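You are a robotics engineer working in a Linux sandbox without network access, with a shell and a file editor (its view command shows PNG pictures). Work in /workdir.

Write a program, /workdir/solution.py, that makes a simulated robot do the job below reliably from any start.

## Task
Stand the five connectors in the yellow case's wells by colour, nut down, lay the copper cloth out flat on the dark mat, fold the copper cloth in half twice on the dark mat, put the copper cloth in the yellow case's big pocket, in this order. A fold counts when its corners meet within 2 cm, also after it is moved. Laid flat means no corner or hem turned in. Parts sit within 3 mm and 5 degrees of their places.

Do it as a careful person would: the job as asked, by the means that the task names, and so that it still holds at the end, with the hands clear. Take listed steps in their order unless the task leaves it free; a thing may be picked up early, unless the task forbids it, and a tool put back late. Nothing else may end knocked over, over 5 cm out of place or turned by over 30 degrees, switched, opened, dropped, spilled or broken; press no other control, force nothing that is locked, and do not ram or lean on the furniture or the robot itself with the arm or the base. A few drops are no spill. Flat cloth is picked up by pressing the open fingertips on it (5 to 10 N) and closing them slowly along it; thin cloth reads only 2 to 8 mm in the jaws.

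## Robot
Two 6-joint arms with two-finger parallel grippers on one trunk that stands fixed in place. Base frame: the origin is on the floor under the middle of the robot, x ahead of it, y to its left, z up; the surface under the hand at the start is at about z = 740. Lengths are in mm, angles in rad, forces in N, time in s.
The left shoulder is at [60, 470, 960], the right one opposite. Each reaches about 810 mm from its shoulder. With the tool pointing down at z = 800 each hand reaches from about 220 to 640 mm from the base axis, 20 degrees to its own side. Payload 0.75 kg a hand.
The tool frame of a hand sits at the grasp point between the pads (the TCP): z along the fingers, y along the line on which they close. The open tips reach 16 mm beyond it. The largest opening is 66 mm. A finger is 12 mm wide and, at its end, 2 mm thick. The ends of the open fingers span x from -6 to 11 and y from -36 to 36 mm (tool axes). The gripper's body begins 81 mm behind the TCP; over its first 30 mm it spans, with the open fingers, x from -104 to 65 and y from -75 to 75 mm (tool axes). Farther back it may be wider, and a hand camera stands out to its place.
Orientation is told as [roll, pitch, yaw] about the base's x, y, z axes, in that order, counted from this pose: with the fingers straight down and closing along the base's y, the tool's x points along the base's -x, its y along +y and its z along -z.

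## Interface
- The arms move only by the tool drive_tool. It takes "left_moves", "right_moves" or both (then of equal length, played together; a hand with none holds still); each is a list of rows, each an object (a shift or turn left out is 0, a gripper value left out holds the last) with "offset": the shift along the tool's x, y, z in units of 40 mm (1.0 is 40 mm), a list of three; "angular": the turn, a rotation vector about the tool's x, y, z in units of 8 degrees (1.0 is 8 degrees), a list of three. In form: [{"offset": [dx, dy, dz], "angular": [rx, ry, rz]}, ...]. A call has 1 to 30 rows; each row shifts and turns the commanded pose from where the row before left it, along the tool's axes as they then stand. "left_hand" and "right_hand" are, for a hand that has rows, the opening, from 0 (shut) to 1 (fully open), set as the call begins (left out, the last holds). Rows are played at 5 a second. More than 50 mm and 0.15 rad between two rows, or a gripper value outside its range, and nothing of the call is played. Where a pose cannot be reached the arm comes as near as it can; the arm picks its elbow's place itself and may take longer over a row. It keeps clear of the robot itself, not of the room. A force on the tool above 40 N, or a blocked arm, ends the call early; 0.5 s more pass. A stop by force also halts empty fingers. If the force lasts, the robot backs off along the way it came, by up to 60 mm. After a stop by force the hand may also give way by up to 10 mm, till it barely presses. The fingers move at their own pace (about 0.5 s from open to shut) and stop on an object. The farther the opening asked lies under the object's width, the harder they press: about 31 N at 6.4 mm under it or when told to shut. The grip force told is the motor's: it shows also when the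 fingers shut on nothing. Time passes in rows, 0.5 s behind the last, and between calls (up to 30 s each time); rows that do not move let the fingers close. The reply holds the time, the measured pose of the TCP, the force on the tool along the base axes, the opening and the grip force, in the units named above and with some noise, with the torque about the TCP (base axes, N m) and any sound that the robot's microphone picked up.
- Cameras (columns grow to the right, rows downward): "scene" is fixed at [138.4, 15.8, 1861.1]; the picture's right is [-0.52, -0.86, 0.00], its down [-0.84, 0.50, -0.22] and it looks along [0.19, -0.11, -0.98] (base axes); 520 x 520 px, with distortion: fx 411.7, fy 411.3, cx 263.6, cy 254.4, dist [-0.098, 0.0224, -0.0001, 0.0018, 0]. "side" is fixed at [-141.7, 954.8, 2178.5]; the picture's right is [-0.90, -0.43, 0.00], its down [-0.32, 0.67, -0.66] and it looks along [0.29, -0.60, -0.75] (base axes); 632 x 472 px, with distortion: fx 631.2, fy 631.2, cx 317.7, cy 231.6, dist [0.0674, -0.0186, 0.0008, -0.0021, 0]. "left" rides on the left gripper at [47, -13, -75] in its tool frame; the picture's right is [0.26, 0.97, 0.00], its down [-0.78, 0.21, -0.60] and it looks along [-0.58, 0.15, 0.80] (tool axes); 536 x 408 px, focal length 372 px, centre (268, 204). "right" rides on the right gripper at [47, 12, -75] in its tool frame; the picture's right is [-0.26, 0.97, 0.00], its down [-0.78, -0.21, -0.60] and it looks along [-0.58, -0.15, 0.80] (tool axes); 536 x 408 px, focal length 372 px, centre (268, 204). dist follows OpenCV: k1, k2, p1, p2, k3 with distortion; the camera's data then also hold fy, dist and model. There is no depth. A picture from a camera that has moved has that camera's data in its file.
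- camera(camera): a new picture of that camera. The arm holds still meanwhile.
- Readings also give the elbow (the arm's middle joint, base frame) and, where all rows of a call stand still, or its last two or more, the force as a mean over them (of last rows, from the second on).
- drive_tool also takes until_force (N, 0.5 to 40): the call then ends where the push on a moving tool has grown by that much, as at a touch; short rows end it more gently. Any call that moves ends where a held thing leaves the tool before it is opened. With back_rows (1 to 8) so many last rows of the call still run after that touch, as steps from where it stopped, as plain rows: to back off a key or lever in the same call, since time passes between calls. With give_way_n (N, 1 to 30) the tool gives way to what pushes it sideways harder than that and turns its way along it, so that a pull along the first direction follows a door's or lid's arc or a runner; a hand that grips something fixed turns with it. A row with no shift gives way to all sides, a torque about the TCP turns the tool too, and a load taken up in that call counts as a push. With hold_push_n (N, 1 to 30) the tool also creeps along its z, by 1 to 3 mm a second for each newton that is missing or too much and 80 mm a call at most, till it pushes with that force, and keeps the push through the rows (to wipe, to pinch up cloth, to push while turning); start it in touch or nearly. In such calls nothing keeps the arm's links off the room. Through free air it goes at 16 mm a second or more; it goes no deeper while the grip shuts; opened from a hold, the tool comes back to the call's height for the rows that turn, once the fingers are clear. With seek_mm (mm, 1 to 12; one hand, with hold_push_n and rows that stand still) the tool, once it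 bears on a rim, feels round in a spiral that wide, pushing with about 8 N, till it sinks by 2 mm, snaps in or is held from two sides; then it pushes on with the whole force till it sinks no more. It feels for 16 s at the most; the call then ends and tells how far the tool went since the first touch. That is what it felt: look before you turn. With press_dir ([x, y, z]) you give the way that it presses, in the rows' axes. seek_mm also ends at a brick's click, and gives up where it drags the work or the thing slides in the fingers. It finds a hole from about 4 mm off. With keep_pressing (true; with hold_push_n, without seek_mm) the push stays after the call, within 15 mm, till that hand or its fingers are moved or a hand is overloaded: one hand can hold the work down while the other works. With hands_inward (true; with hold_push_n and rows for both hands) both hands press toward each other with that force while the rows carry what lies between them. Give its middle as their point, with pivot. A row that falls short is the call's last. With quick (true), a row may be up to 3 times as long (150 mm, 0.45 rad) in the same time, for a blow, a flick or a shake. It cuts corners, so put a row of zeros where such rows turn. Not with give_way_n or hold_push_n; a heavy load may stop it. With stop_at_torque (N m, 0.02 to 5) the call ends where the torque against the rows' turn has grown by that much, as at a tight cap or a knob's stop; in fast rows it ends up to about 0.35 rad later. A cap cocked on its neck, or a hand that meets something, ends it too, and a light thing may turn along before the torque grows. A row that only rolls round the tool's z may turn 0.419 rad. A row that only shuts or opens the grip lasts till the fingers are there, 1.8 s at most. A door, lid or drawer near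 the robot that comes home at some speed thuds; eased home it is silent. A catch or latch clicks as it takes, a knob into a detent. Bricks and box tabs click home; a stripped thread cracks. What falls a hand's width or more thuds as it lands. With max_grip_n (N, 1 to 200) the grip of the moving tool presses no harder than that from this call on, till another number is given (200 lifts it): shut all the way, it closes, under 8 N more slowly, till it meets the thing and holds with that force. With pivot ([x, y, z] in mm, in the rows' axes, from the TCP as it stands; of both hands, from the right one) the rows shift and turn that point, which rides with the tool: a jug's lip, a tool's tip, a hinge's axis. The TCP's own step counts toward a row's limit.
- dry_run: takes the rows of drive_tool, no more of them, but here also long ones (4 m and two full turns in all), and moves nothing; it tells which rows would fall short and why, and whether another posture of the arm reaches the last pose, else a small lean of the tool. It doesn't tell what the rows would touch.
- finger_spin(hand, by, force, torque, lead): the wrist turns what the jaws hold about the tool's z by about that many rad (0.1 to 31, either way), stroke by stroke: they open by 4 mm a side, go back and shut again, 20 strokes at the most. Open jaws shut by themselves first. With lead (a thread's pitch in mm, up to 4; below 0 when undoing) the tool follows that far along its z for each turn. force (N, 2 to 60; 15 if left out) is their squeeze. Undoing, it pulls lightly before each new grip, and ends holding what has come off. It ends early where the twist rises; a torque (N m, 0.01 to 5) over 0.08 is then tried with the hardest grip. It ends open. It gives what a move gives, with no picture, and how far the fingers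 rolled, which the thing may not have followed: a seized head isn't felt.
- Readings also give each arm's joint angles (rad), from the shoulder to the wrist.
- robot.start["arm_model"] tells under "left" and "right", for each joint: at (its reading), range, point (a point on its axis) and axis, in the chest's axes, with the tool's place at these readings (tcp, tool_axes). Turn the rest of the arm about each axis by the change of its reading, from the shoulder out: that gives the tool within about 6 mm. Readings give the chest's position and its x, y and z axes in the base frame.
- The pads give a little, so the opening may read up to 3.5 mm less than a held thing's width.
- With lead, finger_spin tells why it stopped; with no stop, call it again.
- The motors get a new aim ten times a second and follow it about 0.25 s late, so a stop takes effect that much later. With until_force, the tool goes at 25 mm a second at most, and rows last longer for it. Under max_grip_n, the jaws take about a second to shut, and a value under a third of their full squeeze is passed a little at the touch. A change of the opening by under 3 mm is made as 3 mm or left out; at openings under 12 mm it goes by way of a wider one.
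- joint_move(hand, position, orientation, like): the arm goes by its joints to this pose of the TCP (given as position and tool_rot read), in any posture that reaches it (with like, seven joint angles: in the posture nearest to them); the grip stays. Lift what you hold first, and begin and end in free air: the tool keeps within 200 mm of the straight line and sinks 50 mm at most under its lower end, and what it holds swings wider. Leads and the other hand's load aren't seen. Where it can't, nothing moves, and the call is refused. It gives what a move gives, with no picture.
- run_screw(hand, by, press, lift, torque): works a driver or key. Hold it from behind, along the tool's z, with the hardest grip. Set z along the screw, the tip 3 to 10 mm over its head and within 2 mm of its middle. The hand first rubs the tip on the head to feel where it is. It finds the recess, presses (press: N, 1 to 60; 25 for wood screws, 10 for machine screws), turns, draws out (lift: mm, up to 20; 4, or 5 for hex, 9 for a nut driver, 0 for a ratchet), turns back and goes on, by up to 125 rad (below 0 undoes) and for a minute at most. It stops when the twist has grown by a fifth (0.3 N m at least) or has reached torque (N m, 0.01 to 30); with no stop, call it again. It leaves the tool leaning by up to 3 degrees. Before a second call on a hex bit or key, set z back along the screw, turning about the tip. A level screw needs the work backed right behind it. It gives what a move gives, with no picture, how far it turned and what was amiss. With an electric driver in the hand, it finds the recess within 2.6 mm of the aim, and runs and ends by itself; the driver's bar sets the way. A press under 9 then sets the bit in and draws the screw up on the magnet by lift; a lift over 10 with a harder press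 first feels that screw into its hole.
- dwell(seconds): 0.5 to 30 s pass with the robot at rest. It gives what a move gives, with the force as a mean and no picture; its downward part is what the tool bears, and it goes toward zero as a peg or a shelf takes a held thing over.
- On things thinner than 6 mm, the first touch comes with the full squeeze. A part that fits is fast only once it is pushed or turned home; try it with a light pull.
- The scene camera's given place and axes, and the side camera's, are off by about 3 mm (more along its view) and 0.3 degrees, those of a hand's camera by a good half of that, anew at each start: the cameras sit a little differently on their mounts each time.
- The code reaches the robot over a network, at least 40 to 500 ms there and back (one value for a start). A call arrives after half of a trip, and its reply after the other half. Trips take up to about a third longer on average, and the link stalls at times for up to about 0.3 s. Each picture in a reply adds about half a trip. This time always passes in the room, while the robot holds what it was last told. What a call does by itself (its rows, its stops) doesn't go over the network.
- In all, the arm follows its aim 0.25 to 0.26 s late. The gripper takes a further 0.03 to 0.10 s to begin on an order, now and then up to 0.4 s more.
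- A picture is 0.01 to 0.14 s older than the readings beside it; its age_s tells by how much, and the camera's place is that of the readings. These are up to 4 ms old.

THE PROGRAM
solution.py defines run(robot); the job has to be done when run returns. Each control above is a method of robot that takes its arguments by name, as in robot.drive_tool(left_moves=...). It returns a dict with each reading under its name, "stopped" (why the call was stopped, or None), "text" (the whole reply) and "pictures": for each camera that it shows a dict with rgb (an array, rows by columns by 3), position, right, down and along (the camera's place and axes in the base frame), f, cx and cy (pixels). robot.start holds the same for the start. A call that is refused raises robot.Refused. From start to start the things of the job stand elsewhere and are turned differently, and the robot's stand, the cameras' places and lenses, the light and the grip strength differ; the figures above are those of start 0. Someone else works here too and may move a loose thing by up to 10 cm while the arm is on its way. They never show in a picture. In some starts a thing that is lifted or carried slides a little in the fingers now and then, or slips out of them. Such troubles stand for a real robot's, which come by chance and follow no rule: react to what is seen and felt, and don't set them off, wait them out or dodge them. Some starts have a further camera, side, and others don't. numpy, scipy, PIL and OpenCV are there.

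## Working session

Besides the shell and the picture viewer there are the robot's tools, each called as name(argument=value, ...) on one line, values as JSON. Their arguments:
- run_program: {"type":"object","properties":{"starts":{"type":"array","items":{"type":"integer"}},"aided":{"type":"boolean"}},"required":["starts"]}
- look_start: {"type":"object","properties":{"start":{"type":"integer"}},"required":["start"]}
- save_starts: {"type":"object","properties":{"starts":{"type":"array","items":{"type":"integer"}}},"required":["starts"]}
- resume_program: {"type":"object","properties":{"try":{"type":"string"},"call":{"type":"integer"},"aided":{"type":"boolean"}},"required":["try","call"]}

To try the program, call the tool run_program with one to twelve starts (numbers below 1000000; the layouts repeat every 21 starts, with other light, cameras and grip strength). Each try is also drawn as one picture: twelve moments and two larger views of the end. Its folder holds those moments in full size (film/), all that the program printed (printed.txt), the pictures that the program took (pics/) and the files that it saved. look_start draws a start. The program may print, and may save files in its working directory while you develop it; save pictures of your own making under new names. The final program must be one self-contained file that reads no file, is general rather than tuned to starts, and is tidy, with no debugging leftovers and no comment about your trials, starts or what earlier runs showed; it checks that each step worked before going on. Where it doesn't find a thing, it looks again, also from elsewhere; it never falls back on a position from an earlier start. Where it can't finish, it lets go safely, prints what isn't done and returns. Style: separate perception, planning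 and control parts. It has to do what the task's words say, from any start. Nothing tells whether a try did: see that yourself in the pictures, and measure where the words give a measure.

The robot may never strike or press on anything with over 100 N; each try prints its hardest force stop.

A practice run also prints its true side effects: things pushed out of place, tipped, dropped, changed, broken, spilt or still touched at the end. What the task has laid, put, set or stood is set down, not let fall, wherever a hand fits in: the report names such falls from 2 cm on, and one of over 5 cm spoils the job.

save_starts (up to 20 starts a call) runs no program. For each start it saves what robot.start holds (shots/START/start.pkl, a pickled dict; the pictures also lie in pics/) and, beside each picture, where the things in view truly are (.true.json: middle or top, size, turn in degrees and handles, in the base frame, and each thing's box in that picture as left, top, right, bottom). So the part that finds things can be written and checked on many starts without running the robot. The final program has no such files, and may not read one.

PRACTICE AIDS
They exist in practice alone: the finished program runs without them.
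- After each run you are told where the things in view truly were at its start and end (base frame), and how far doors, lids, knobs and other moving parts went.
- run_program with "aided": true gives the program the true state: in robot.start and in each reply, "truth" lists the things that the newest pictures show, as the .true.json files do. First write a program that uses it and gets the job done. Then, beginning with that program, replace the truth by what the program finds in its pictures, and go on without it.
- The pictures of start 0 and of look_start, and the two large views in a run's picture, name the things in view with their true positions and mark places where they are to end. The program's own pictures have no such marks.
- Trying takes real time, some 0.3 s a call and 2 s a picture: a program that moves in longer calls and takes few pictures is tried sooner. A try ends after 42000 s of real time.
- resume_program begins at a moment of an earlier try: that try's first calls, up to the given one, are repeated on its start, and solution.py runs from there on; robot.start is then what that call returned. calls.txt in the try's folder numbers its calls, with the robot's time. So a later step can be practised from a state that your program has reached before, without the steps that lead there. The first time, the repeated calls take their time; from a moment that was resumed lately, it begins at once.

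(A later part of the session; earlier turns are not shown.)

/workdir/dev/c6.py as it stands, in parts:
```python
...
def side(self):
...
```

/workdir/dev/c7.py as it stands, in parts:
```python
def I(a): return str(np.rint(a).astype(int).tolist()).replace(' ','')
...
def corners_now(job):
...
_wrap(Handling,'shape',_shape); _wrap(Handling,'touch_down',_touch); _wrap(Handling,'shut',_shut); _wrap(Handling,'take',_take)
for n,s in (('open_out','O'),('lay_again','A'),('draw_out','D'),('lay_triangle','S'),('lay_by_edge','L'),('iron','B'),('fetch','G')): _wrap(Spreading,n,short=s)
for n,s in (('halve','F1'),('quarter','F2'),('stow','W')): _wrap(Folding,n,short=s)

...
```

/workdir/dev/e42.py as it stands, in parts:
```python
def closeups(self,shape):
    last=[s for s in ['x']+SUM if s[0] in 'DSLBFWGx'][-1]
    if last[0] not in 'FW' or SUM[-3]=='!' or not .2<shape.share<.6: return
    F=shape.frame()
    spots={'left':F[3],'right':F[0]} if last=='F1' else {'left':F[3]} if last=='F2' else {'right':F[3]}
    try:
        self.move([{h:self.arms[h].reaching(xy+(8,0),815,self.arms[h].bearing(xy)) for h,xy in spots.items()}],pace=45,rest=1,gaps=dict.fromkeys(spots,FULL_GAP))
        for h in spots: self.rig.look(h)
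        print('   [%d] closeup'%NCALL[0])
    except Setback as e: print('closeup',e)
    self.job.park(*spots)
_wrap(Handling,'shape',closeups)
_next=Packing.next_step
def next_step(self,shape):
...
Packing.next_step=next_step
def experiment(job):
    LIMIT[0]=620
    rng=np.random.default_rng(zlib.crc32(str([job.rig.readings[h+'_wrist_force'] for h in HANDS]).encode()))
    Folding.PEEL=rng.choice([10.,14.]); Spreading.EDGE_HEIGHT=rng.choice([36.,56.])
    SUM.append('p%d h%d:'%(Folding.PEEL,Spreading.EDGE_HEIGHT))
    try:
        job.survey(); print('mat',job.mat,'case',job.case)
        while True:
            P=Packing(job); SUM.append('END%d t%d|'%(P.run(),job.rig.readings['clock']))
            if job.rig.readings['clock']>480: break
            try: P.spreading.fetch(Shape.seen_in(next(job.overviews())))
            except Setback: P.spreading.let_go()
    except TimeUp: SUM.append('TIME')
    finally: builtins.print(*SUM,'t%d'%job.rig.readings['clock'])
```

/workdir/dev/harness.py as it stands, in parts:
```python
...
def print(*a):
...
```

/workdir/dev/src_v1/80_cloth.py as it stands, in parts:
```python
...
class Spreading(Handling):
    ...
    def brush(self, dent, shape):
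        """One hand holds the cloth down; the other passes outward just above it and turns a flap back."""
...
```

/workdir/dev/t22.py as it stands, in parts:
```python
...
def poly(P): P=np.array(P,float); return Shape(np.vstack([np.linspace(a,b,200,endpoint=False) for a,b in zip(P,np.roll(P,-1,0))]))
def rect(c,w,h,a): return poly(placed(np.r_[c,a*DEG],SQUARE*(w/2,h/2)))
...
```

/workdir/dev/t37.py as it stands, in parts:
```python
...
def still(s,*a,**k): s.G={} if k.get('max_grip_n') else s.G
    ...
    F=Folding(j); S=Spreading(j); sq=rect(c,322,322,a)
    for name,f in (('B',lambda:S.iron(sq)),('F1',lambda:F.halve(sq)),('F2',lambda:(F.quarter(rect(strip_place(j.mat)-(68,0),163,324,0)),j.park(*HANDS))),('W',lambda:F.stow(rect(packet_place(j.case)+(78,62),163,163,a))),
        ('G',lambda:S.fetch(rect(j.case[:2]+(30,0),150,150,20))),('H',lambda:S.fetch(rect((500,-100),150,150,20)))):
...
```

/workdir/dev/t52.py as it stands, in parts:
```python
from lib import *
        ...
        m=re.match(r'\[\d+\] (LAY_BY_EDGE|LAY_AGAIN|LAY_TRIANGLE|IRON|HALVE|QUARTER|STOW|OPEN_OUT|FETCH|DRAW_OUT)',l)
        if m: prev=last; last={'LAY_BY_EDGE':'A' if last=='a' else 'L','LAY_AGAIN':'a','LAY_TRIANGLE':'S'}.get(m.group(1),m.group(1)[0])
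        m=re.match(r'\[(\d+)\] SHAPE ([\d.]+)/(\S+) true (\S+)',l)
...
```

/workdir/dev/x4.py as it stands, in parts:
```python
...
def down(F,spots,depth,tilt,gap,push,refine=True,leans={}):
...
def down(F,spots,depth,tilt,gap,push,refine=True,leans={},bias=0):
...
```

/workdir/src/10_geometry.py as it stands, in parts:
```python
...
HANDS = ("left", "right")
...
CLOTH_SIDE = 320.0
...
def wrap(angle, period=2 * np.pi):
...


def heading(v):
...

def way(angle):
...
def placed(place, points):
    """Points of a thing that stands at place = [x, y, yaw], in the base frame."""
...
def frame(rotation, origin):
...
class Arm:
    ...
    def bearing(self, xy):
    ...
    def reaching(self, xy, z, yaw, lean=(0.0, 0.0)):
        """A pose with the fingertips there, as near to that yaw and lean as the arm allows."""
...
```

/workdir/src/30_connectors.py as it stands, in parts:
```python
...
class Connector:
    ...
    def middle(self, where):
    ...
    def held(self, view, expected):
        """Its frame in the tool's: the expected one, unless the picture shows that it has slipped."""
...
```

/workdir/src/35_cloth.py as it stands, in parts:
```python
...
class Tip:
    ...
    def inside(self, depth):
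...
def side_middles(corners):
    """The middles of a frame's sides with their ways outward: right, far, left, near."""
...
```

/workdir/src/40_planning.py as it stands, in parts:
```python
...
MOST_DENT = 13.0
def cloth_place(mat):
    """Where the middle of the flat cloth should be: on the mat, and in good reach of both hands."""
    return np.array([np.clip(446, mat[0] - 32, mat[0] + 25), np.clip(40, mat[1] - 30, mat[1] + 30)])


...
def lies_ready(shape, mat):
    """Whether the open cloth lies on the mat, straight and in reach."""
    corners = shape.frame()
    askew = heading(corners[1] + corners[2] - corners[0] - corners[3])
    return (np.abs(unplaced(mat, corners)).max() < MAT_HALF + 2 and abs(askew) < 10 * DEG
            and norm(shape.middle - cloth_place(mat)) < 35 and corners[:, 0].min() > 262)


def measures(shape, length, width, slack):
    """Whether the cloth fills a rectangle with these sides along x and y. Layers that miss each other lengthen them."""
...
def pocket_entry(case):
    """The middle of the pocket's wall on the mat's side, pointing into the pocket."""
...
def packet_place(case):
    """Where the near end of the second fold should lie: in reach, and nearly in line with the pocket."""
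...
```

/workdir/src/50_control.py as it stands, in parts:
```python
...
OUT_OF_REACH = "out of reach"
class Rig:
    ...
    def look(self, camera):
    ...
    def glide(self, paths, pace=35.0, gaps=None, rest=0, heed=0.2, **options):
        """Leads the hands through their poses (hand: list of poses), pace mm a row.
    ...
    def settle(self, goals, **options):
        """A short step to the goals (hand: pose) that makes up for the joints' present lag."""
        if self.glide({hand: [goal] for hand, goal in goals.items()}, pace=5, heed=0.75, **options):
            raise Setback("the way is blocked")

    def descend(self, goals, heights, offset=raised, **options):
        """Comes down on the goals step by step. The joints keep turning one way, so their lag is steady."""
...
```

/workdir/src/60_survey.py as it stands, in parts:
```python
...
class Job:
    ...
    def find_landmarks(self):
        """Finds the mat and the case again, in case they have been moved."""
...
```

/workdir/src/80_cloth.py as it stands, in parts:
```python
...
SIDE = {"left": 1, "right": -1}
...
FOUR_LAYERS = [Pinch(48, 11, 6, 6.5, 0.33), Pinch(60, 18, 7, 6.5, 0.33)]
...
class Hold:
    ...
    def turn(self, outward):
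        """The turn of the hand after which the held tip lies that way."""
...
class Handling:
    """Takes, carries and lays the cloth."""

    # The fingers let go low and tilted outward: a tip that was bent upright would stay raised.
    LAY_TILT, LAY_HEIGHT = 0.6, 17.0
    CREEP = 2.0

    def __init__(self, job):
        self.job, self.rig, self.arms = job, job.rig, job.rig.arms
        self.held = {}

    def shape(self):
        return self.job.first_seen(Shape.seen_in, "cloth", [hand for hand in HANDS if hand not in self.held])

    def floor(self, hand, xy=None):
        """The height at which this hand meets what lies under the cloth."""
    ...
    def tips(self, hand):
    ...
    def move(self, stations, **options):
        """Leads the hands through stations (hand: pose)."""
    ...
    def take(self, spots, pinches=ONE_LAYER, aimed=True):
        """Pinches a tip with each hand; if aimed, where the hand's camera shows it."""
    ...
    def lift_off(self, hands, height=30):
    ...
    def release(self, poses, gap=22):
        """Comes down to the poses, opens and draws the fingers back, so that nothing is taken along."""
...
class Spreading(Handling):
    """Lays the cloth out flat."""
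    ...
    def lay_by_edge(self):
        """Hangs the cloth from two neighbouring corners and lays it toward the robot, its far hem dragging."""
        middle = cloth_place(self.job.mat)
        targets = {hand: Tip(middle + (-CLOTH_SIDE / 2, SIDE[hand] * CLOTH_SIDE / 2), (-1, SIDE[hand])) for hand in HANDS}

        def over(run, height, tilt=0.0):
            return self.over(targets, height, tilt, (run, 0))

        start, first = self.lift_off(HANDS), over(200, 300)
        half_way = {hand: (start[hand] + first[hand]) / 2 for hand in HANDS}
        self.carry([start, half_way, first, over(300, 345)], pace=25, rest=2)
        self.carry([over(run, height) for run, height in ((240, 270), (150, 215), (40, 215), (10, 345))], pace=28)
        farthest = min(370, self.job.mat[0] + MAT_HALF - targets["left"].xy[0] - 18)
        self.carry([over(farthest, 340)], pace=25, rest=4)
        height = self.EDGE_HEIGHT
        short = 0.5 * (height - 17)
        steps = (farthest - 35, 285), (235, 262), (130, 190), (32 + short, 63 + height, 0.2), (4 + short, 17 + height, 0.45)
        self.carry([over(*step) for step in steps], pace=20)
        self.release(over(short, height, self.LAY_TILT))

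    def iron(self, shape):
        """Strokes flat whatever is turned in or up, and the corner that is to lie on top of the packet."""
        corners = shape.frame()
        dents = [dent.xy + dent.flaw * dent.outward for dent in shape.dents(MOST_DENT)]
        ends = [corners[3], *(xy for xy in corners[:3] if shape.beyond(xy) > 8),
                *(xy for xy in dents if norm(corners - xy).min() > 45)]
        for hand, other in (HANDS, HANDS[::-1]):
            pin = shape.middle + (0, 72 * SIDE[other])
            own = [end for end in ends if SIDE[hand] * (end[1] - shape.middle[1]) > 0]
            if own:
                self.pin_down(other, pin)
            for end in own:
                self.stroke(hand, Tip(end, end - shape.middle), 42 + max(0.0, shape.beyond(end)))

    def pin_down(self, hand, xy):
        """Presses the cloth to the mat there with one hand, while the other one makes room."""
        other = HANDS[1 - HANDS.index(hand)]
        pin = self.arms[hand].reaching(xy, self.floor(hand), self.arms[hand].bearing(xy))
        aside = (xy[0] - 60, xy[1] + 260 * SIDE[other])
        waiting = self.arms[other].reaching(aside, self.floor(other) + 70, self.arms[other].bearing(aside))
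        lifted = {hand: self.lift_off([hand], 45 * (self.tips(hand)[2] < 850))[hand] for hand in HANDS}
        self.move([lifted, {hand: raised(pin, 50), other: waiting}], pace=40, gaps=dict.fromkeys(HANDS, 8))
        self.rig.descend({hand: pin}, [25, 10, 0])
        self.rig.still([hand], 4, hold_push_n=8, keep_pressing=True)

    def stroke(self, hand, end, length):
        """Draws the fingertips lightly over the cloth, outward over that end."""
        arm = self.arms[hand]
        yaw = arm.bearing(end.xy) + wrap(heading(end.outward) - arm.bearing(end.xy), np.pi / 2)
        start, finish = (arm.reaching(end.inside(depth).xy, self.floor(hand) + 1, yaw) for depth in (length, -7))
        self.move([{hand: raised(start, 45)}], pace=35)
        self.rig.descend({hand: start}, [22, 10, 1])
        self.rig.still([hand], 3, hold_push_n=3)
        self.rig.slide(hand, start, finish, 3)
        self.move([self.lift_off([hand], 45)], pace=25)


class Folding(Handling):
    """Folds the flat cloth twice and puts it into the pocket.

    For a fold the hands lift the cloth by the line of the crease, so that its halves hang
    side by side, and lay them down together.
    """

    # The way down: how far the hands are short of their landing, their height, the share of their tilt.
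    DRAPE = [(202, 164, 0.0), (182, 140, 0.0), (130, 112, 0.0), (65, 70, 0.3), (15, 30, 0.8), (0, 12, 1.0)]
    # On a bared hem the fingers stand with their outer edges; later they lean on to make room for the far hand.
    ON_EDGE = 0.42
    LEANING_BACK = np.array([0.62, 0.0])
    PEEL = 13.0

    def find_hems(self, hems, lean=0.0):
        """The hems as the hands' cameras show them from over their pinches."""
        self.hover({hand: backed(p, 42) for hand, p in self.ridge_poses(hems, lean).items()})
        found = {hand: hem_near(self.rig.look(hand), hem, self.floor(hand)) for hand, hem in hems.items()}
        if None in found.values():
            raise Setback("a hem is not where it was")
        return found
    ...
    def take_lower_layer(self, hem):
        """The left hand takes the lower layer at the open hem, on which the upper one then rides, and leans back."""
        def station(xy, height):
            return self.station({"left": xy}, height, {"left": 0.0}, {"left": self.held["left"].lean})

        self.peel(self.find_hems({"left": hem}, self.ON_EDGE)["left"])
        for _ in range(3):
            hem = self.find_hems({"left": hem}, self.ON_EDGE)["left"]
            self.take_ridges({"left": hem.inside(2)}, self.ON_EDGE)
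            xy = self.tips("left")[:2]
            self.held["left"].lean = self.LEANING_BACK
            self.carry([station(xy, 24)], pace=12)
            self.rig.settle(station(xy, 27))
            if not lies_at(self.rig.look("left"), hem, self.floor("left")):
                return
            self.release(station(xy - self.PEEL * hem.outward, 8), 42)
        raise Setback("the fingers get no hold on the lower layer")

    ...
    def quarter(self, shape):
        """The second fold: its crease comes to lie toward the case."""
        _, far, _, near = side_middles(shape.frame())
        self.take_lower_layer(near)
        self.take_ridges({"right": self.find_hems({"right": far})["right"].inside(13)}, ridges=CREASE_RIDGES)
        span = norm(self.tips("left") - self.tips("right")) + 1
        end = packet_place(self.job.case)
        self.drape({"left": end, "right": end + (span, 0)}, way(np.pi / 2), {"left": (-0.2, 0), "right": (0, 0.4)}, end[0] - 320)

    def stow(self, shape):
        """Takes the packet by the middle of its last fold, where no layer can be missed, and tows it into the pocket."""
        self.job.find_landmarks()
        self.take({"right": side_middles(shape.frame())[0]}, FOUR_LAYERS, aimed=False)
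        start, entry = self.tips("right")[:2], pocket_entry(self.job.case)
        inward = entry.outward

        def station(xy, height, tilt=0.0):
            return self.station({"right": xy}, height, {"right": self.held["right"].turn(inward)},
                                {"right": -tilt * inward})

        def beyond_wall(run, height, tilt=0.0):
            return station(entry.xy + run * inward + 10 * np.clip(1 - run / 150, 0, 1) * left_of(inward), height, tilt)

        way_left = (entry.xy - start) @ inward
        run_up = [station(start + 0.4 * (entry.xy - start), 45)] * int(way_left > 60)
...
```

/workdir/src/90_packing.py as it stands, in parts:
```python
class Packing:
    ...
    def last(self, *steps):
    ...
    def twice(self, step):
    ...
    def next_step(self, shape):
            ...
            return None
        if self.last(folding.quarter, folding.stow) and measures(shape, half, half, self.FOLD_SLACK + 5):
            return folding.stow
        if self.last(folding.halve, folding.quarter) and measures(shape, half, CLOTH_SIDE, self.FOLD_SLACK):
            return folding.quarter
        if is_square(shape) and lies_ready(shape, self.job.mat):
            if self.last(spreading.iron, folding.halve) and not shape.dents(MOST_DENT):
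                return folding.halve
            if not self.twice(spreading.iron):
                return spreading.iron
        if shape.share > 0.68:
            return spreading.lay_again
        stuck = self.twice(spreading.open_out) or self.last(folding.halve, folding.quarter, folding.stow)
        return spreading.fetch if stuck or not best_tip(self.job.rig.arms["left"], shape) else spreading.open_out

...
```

```bash
cd /workdir; cp -r src old/src_058; cd dev; python3 - <<'E'
p='/workdir/src/80_cloth.py'; s=open(p).read()
def rep(a,b):
    global s
    assert s.count(a)==1,(s.count(a),a); s=s.replace(a,b)
rep('CREEP = 2.0','CREEP = 1.0')
rep('''        height = self.EDGE_HEIGHT
        short = 0.5 * (height - 17)
        steps = (farthest - 35, 285), (235, 262), (130, 190), (32 + short, 63 + height, 0.2), (4 + short, 17 + height, 0.45)
        self.carry([over(*step) for step in steps], pace=20)
        self.release(over(short, height, self.LAY_TILT))''','''        height = self.EDGE_HEIGHT
        steps = (farthest - 35, 285), (235, 262), (130, 190), (45, 55 + height, 0.2), (14, 17 + height, 0.45)
        self.carry([over(*step) for step in steps], pace=20)
        self.release(over(0, height, self.LAY_TILT))''')
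a=s.index('    def iron(self, shape):'); b=s.index('    def pin_down(')
s=s[:a]+'''    def smooth(self, shape):
        """One hand holds the cloth down, while the other one flattens what is turned in or up on its side."""
        for hand, other in (HANDS, HANDS[::-1]):
            dents = [dent for dent in shape.dents(MOST_DENT) if SIDE[hand] * (dent.xy[1] - shape.middle[1]) > 0]
            if dents:
                self.pin_down(other, shape.middle + (0, 72 * SIDE[other]))
            for dent in dents:
                self.brush(hand, dent)

'''+s[b:]
a=s.index('    def stroke(self'); b=s.index('class Folding')
s=s[:a]+'''    def brush(self, hand, dent):
        """Passes outward just above the cloth, which turns a flap back, and presses the flap down."""
        arm = self.arms[hand]
        yaw = arm.bearing(dent.xy) + wrap(heading(dent.outward) - arm.bearing(dent.xy), np.pi / 2)

        def over(run, height):
            return {hand: arm.reaching(dent.xy + run * dent.outward, self.floor(hand) + height, yaw)}

        runs = np.linspace(-dent.flaw - 24, dent.flaw - 5, 4)
        self.move([over(runs[0] - 14, 45)], pace=35)
        self.rig.descend(over(runs[0] - 7, 0), [25, 12])
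        for run in runs:
            self.rig.settle(over(run, 4))
        self.rig.settle(over(runs[-1], -1))
        self.rig.still([hand], 4, hold_push_n=3)
        self.move([self.lift_off([hand], 45)], pace=25)


'''+s[b:]
rep('LEANING_BACK = np.array([0.62, 0.0])','LEANING_BACK = np.array([0.74, 0.0])')
rep('PEEL = 13.0','PEEL = 18.0')
rep('hem.inside(2)}','hem.inside(5.5)}')
rep('xy - self.PEEL * hem.outward, 8), 42)','xy - 12 * hem.outward, 8), 42)')
rep('{"left": (-0.2, 0), "right": (0, 0.4)}','{"left": (-0.3, 0), "right": (0, 0.4)}')
rep('''    def stow(self, shape):
        """Takes the packet by the middle of its last fold, where no layer can be missed, and tows it into the pocket."""
        self.job.find_landmarks()
        self.take({"right": side_middles(shape.frame())[0]}, FOUR_LAYERS, aimed=False)
        start, entry = self.tips("right")[:2], pocket_entry(self.job.case)
        inward = entry.outward

        def station(xy, height, tilt=0.0):
            return self.station({"right": xy}, height, {"right": self.held["right"].turn(inward)},
                                {"right": -tilt * inward})
''','''    def take_packet(self, shape, forward):
        """Takes the packet by the middle of its last fold, where no layer can be missed.

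        Gives a function for the poses in which that fold faces forward.
        """
        def station(xy, height, tilt=0.0):
            return self.station({"right": xy}, height, {"right": self.held["right"].turn(forward)},
                                {"right": -tilt * forward})

        self.take({"right": side_middles(shape.frame())[0]}, FOUR_LAYERS, aimed=False)
        return station

    def square_up(self, shape):
        """Hangs the packet from its last fold and draws it over the mat, so that its layers pull straight."""
        station = self.take_packet(shape, way(-np.pi / 2))
        end = packet_place(self.job.case) + (CLOTH_SIDE / 4, 0)

        def over(run, height, tilt=0.0):
            return station(end + (0, run), height, tilt)

        self.carry([self.lift_off(["right"], 25), over(70, 178), over(235, 168)], pace=18, rest=3)
        self.carry([over(*step) for step in ((212, 138), (160, 105), (95, 65), (30, 36, 0.2))], pace=14)
        self.release(over(0, 14, 0.3), 30)

    def stow(self, shape):
        """Tows the packet into the pocket."""
        self.job.find_landmarks()
        entry = pocket_entry(self.job.case)
        inward = entry.outward
        station = self.take_packet(shape, inward)
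        start = self.tips("right")[:2]
''')
open(p,'w').write(s)
p='/workdir/src/50_control.py'; s=open(p).read()
rep('''        if self.glide({hand: [goal] for hand, goal in goals.items()}, pace=5, heed=0.75, **options):
            raise''','''        stopped = self.glide({hand: [goal] for hand, goal in goals.items()}, pace=5, heed=0.75, **options)
        if stopped and stopped != OUT_OF_REACH:
            raise''')
open(p,'w').write(s)
p='/workdir/src/40_planning.py'; s=open(p).read()
rep('np.clip(446, mat[0] - 32, mat[0] + 25)','np.clip(432, mat[0] - 32, mat[0] + 25)')
rep('corners[:, 0].min() > 262','corners[:, 0].min() > 250')
open(p,'w').write(s)
p='/workdir/src/90_packing.py'; s=open(p).read()
rep('''        if self.last(folding.quarter, folding.stow) and measures(shape, half, half, self.FOLD_SLACK + 5):
            return folding.stow
''','''        if self.last(folding.square_up, folding.stow) and measures(shape, half, half, self.FOLD_SLACK + 5):
            return folding.stow
        if self.last(folding.quarter, folding.square_up) and measures(shape, half, half, 35):
            if not self.twice(folding.square_up):
                return folding.square_up
''')
rep('''            if self.last(spreading.iron, folding.halve) and not shape.dents(MOST_DENT):
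                return folding.halve
            if not self.twice(spreading.iron):
                return spreading.iron
''','''            if not shape.dents(MOST_DENT):
                return folding.halve
            if not self.last(spreading.smooth):
                return spreading.smooth
''')
rep('self.last(folding.halve, folding.quarter, folding.stow)','self.last(folding.halve, folding.quarter, folding.square_up, folding.stow)')
open(p,'w').write(s)

p='c7.py'; s=open(p).read()
rep("('iron','B')","('smooth','B')"); rep("('stow','W'))","('square_up','FQ'),('stow','W'))")
s+='''_carry=Handling.carry
def carry(self,stations,**k):
    _carry(self,stations,**k)
    if isinstance(self,Folding) and k.get('rest')==3:
        self.rig.look('scene'); c=corners_now(self.job); print('   [%d] hanging'%NCALL[0],[I(self.tips(h)-(0,0,744)) for h in stations[0]],'' if c is None else I(c))
Handling.carry=carry
'''
open(p,'w').write(s)
p='e42.py'; s=open(p).read()
a=s.index('_next=Packing'); b=s.index('def experiment'); s=s[:a]+s[b:]
rep("Folding.PEEL=rng.choice([10.,14.]); Spreading.EDGE_HEIGHT=rng.choice([36.,56.])","Folding.PEEL=rng.choice([16.,21.]); Spreading.EDGE_HEIGHT=rng.choice([26.,44.])")
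rep("LIMIT[0]=620","LIMIT[0]=700"); rep("if last=='F2' else","if last in('F2','FQ') else")
open(p,'w').write(s)
p='t37.py'; s=open(p).read()
rep("('B',lambda:S.iron(sq)),","('B',lambda:S.smooth(poly(placed(np.r_[c,0],[(-160,-130),(-130,-160),(130,-160),(160,-130),(160,130),(130,160),(-130,160),(-160,130)])))),('Q',lambda:F.square_up(rect(packet_place(j.case)+(78,62),163,163,a))),")
open(p,'w').write(s)
E
sed -i "s/IRON|/SMOOTH|IRON|/; s/|STOW/|SQUARE_UP|STOW/; s/'LAY_TRIANGLE':'S'/'LAY_TRIANGLE':'S','SMOOTH':'B','SQUARE_UP':'U','STOW':'W'/" t52.py
python3 t37.py Q430-30 L43020| cut -c1-150
```

```text
(430, -30) 0 B room (10, (3, 5)) bad 0 jump 26 posts 68
(430, -30) 0 Q room (504, (3, 2)) bad 0 jump 21 posts 63
     ((721,(3,2)),0,21,111,{'r':([419,-133,126],[0,0,9])})
     ((722,(3,2)),0,2,118,{'r':([419,-130,45],[0,0,9])})
     ((736,(3,2)),0,0,106,{'r':([419,-128,33],[0,0,9])})
     ((737,(3,2)),0,0,97,{'r':([419,-127,23],[0,0,9])})
     ((738,(3,2)),0,0,89,{'r':([419,-124,15],[0,0,9])})
     ((739,(3,2)),0,0,80,{'r':([419,-124,6],[0,0,9])})
     ((741,(3,2)),0,0,75,{'r':([419,-124,1],[0,0,9])})
     ((737,(3,2)),0,2,63,{'r':([419,-98,6],[0,0,20])})
     ((730,(3,2)),0,0,66,{'r':([419,-98,31],[0,0,20])})
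     ((615,(3,2)),0,11,110,{'r':([421,-45,177],[0,0,0])})
     ((504,(3,2)),0,5,209,{'r':([421,120,167],[0,17,28])})
     ((506,(3,2)),0,1,191,{'r':([421,97,137],[0,14,22])})
     ((525,(3,2)),0,1,175,{'r':([421,45,104],[0,8,11])})
     ((566,(3,2)),0,1,144,{'r':([421,-20,64],[0,0,0])})
     ((625,(3,2)),0,7,106,{'r':([421,-85,35],[0,0,11])})
     ((706,(3,2)),0,2,88,{'r':([421,-115,25],[0,0,17])})
     ((742,(3,2)),0,0,81,{'r':([421,-115,18],[0,0,17])})
     ((744,(3,2)),0,0,76,{'r':([421,-115,13],[0,0,17])})
     ((746,(3,2)),0,1,81,{'r':([421,-127,52],[0,0,17])})
     ((740,(3,2)),0,1,114,{'r':([421,-127,82],[0,0,17])})
(430, -30) 0 F1 room (52, (5, 5)) bad 0 jump 21 posts 73
(430, -30) 0 F2 room (36, (5, 7)) bad 0 jump 40 posts 44
(430, -30) 0 W room (721, (3, 2)) bad 0 jump 21 posts 61
(430, -30) 0 G room (521, (3, 2)) bad 0 jump 14 posts 74
(430, -30) 0 H room (524, (3, 2)) bad 0 jump 35 posts 75
(430, -30) 0 L room (50, (5, 5)) bad 0 jump 28 posts 69
(430, -30) 0 O room (132, (5, 7)) bad 0 jump 40 posts 47
(480, -80) 3 B room (8, (5, 2)) bad 0 jump 23 posts 60
(480, -80) 3 Q room (520, (3, 2)) bad 0 jump 21 posts 63
(480, -80) 3 F1 room (52, (5, 5)) bad 0 jump 23 posts 74
(480, -80) 3 F2 room (54, (5, 7)) bad 0 jump 41 posts 44
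(480, -80) 3 W room (732, (3, 2)) bad 0 jump 21 posts 61
(480, -80) 3 G room (523, (3, 2)) bad 0 jump 14 posts 72
(480, -80) 3 H room (524, (3, 2)) bad 0 jump 35 posts 75
(480, -80) 3 L room (66, (5, 5)) bad 0 jump 26 posts 61
(480, -80) 3 O room (132, (5, 7)) bad 0 jump 40 posts 47
(480, 20) -3 B room (7, (3, 5)) bad 0 jump 38 posts 60
(480, 20) -3 Q room (533, (3, 2)) bad 0 jump 21 posts 63
(480, 20) -3 F1 room (52, (5, 5)) bad 0 jump 22 posts 65
(480, 20) -3 F2 room (22, (5, 9)) bad 0 jump 39 posts 44
(480, 20) -3 W room (739, (3, 2)) bad 0 jump 21 posts 61
(480, 20) -3 G room (521, (3, 2)) bad 0 jump 16 posts 74
(480, 20) -3 H room (524, (3, 2)) bad 0 jump 35 posts 75
(480, 20) -3 L room (63, (5, 5)) bad 0 jump 26 posts 61
(480, 20) -3 O room (132, (5, 7)) bad 0 jump 40 posts 47
(430, 20) 0 B room (4, (3, 5)) bad 0 jump 34 posts 59
(430, 20) 0 Q room (512, (3, 2)) bad 0 jump 20 posts 63
(430, 20) 0 F1 room (52, (5, 5)) bad 0 jump 22 posts 73
(430, 20) 0 F2 room (31, (5, 9)) bad 0 jump 39 posts 44
(430, 20) 0 W room (725, (3, 2)) bad 0 jump 20 posts 61
(430, 20) 0 G room (521, (3, 2)) bad 0 jump 15 posts 74
(430, 20) 0 H room (524, (3, 2)) bad 0 jump 35 posts 75
(430, 20) 0 L room (57, (5, 5)) bad 0 jump 29 posts 61
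     ((109,(5,5)),0,29,120,{'l':([541,169,126],[-44,0,-2]),'r':([533,-97,126],[44,10,12])})
     ((105,(5,5)),0,2,112,{'l':([541,168,48],[-44,0,-2]),'r':([536,-93,46],[44,10,12])})
     ((113,(5,5)),0,1,112,{'l':([576,204,48],[-44,0,-2]),'r':([570,-129,46],[44,10,12])})
     ((154,(5,5)),0,1,104,{'l':([586,194,40],[-44,0,-2]),'r':([582,-118,38],[44,10,12])})
     ((151,(5,5)),0,0,92,{'l':([587,194,28],[-44,0,-2]),'r':([584,-116,27],[44,10,12])})
     ((149,(5,5)),0,0,83,{'l':([587,193,18],[-44,0,-2]),'r':([586,-114,17],[44,10,12])})
     ((144,(5,5)),0,0,75,{'l':([586,193,10],[-44,0,-2]),'r':([588,-110,10],[44,10,12])})
     ((144,(5,5)),0,0,66,{'l':([586,193,1],[-44,0,-2]),'r':([588,-110,1],[44,10,12])})
     ((144,(5,5)),0,0,61,{'l':([586,193,-4],[-44,0,-2]),'r':([588,-110,-4],[44,10,12])})
     ((128,(5,5)),0,1,76,{'l':([570,177,-3],[-44,0,-2])})
     ((113,(5,5)),0,0,62,{'r':([573,-94,-3],[44,10,12])})
     ((113,(5,5)),0,0,66,{'l':([570,177,27],[-44,0,-2]),'r':([573,-94,27],[44,10,12])})
     ((57,(5,5)),0,5,109,{'l':([531,178,162],[-90,2,-2]),'r':([531,-96,161],[89,11,11])})
     ((57,(5,5)),0,5,240,{'l':([491,180,298],[-135,3,-2]),'r':([488,-97,296],[135,12,10])})
     ((115,(5,5)),0,3,322,{'l':([591,180,343],[-135,26,-14]),'r':([588,-97,341],[135,32,23])})
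     ((116,(5,5)),0,2,299,{'l':([531,180,268],[-135,6,-4]),'r':([528,-97,266],[135,15,12])})
     ((81,(5,5)),0,6,233,{'l':([441,180,213],[-135,0,0]),'r':([438,-97,211],[135,0,0])})
     ((81,(5,5)),0,5,205,{'l':([331,180,213],[-135,0,0]),'r':([328,-97,211],[135,0,0])})
     ((81,(5,5)),0,4,218,{'l':([301,180,343],[-135,0,0]),'r':([298,-97,341],[135,0,0])})
     ((92,(5,5)),0,10,316,{'l':([636,180,338],[-135,34,-17]),'r':([633,-97,336],[135,40,26])})
     ((145,(5,5)),0,1,310,{'l':([601,180,283],[-135,21,-11]),'r':([598,-97,281],[135,28,20])})
     ((112,(5,5)),0,2,293,{'l':([526,180,260],[-135,4,-3]),'r':([523,-97,258],[135,13,11])})
     ((81,(5,5)),0,8,207,{'l':([421,180,188],[-135,0,0]),'r':([418,-97,186],[135,0,0])})
     ((85,(5,5)),0,7,126,{'l':([336,180,93],[-135,8,-8]),'r':([333,-97,91],[135,8,8])})
     ((121,(5,5)),0,7,85,{'l':([305,180,55],[-135,15,-15]),'r':([302,-97,53],[135,18,18])})
     ((151,(5,5)),0,1,84,{'l':([291,180,50],[-135,14,-14]),'r':([288,-97,48],[135,18,18])})
     ((151,(5,5)),0,0,79,{'l':([291,180,43],[-135,14,-14]),'r':([288,-97,41],[135,18,18])})
     ((151,(5,5)),0,0,75,{'l':([291,180,38],[-135,14,-14]),'r':([288,-97,36],[135,18,18])})
     ((154,(5,5)),0,1,78,{'l':([281,189,75],[-135,14,-14]),'r':([276,-109,72],[135,18,18])})
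     ((173,(5,5)),0,1,103,{'l':([281,189,105],[-135,14,-14]),'r':([276,-109,102],[135,18,18])})
(430, 20) 0 O room (130, (5, 7)) bad 0 jump 40 posts 47
(480, -30) 0 B room (16, (3, 5)) bad 0 jump 28 posts 71
(480, -30) 0 Q room (529, (3, 2)) bad 0 jump 21 posts 63
(480, -30) 0 F1 room (52, (5, 5)) bad 0 jump 21 posts 73
(480, -30) 0 F2 room (31, (5, 9)) bad 0 jump 40 posts 44
(480, -30) 0 W room (736, (3, 2)) bad 0 jump 21 posts 61
(480, -30) 0 G room (522, (3, 2)) bad 0 jump 14 posts 74
(480, -30) 0 H room (524, (3, 2)) bad 0 jump 35 posts 75
(480, -30) 0 L room (63, (5, 5)) bad 0 jump 25 posts 64
(480, -30) 0 O room (132, (5, 7)) bad 0 jump 40 posts 47
(430, -80) 0 B room (4, (5, 2)) bad 0 jump 23 posts 65
(430, -80) 0 Q room (498, (3, 2)) bad 0 jump 21 posts 63
(430, -80) 0 F1 room (52, (5, 5)) bad 0 jump 23 posts 73
(430, -80) 0 F2 room (48, (5, 7)) bad 0 jump 42 posts 44
(430, -80) 0 W room (717, (3, 2)) bad 0 jump 21 posts 61
(430, -80) 0 G room (523, (3, 2)) bad 0 jump 15 posts 72
(430, -80) 0 H room (524, (3, 2)) bad 0 jump 35 posts 75
(430, -80) 0 L room (61, (5, 5)) bad 0 jump 30 posts 61
(430, -80) 0 O room (132, (5, 7)) bad 0 jump 40 posts 47
```

```bash
cd /workdir/dev; sed -i 's/(0, 72 \* SIDE\[other\])/(0, 100 * SIDE[other])/' ../src/80_cloth.py; python3 t37.py | grep ' B '; python3 build.py c7.py,e42.py; python3 lint.py | grep -v unused
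```

```text
(430, -30) 0 B room (40, (3, 5)) bad 0 jump 23 posts 68
(480, -80) 3 B room (34, (5, 2)) bad 0 jump 24 posts 60
(480, 20) -3 B room (36, (3, 5)) bad 0 jump 31 posts 52
(430, 20) 0 B room (33, (3, 5)) bad 0 jump 28 posts 59
(480, -30) 0 B room (42, (3, 5)) bad 0 jump 25 posts 59
(430, -80) 0 B room (33, (5, 2)) bad 0 jump 24 posts 65
attrs? set()
long lines 15 of 2312
```

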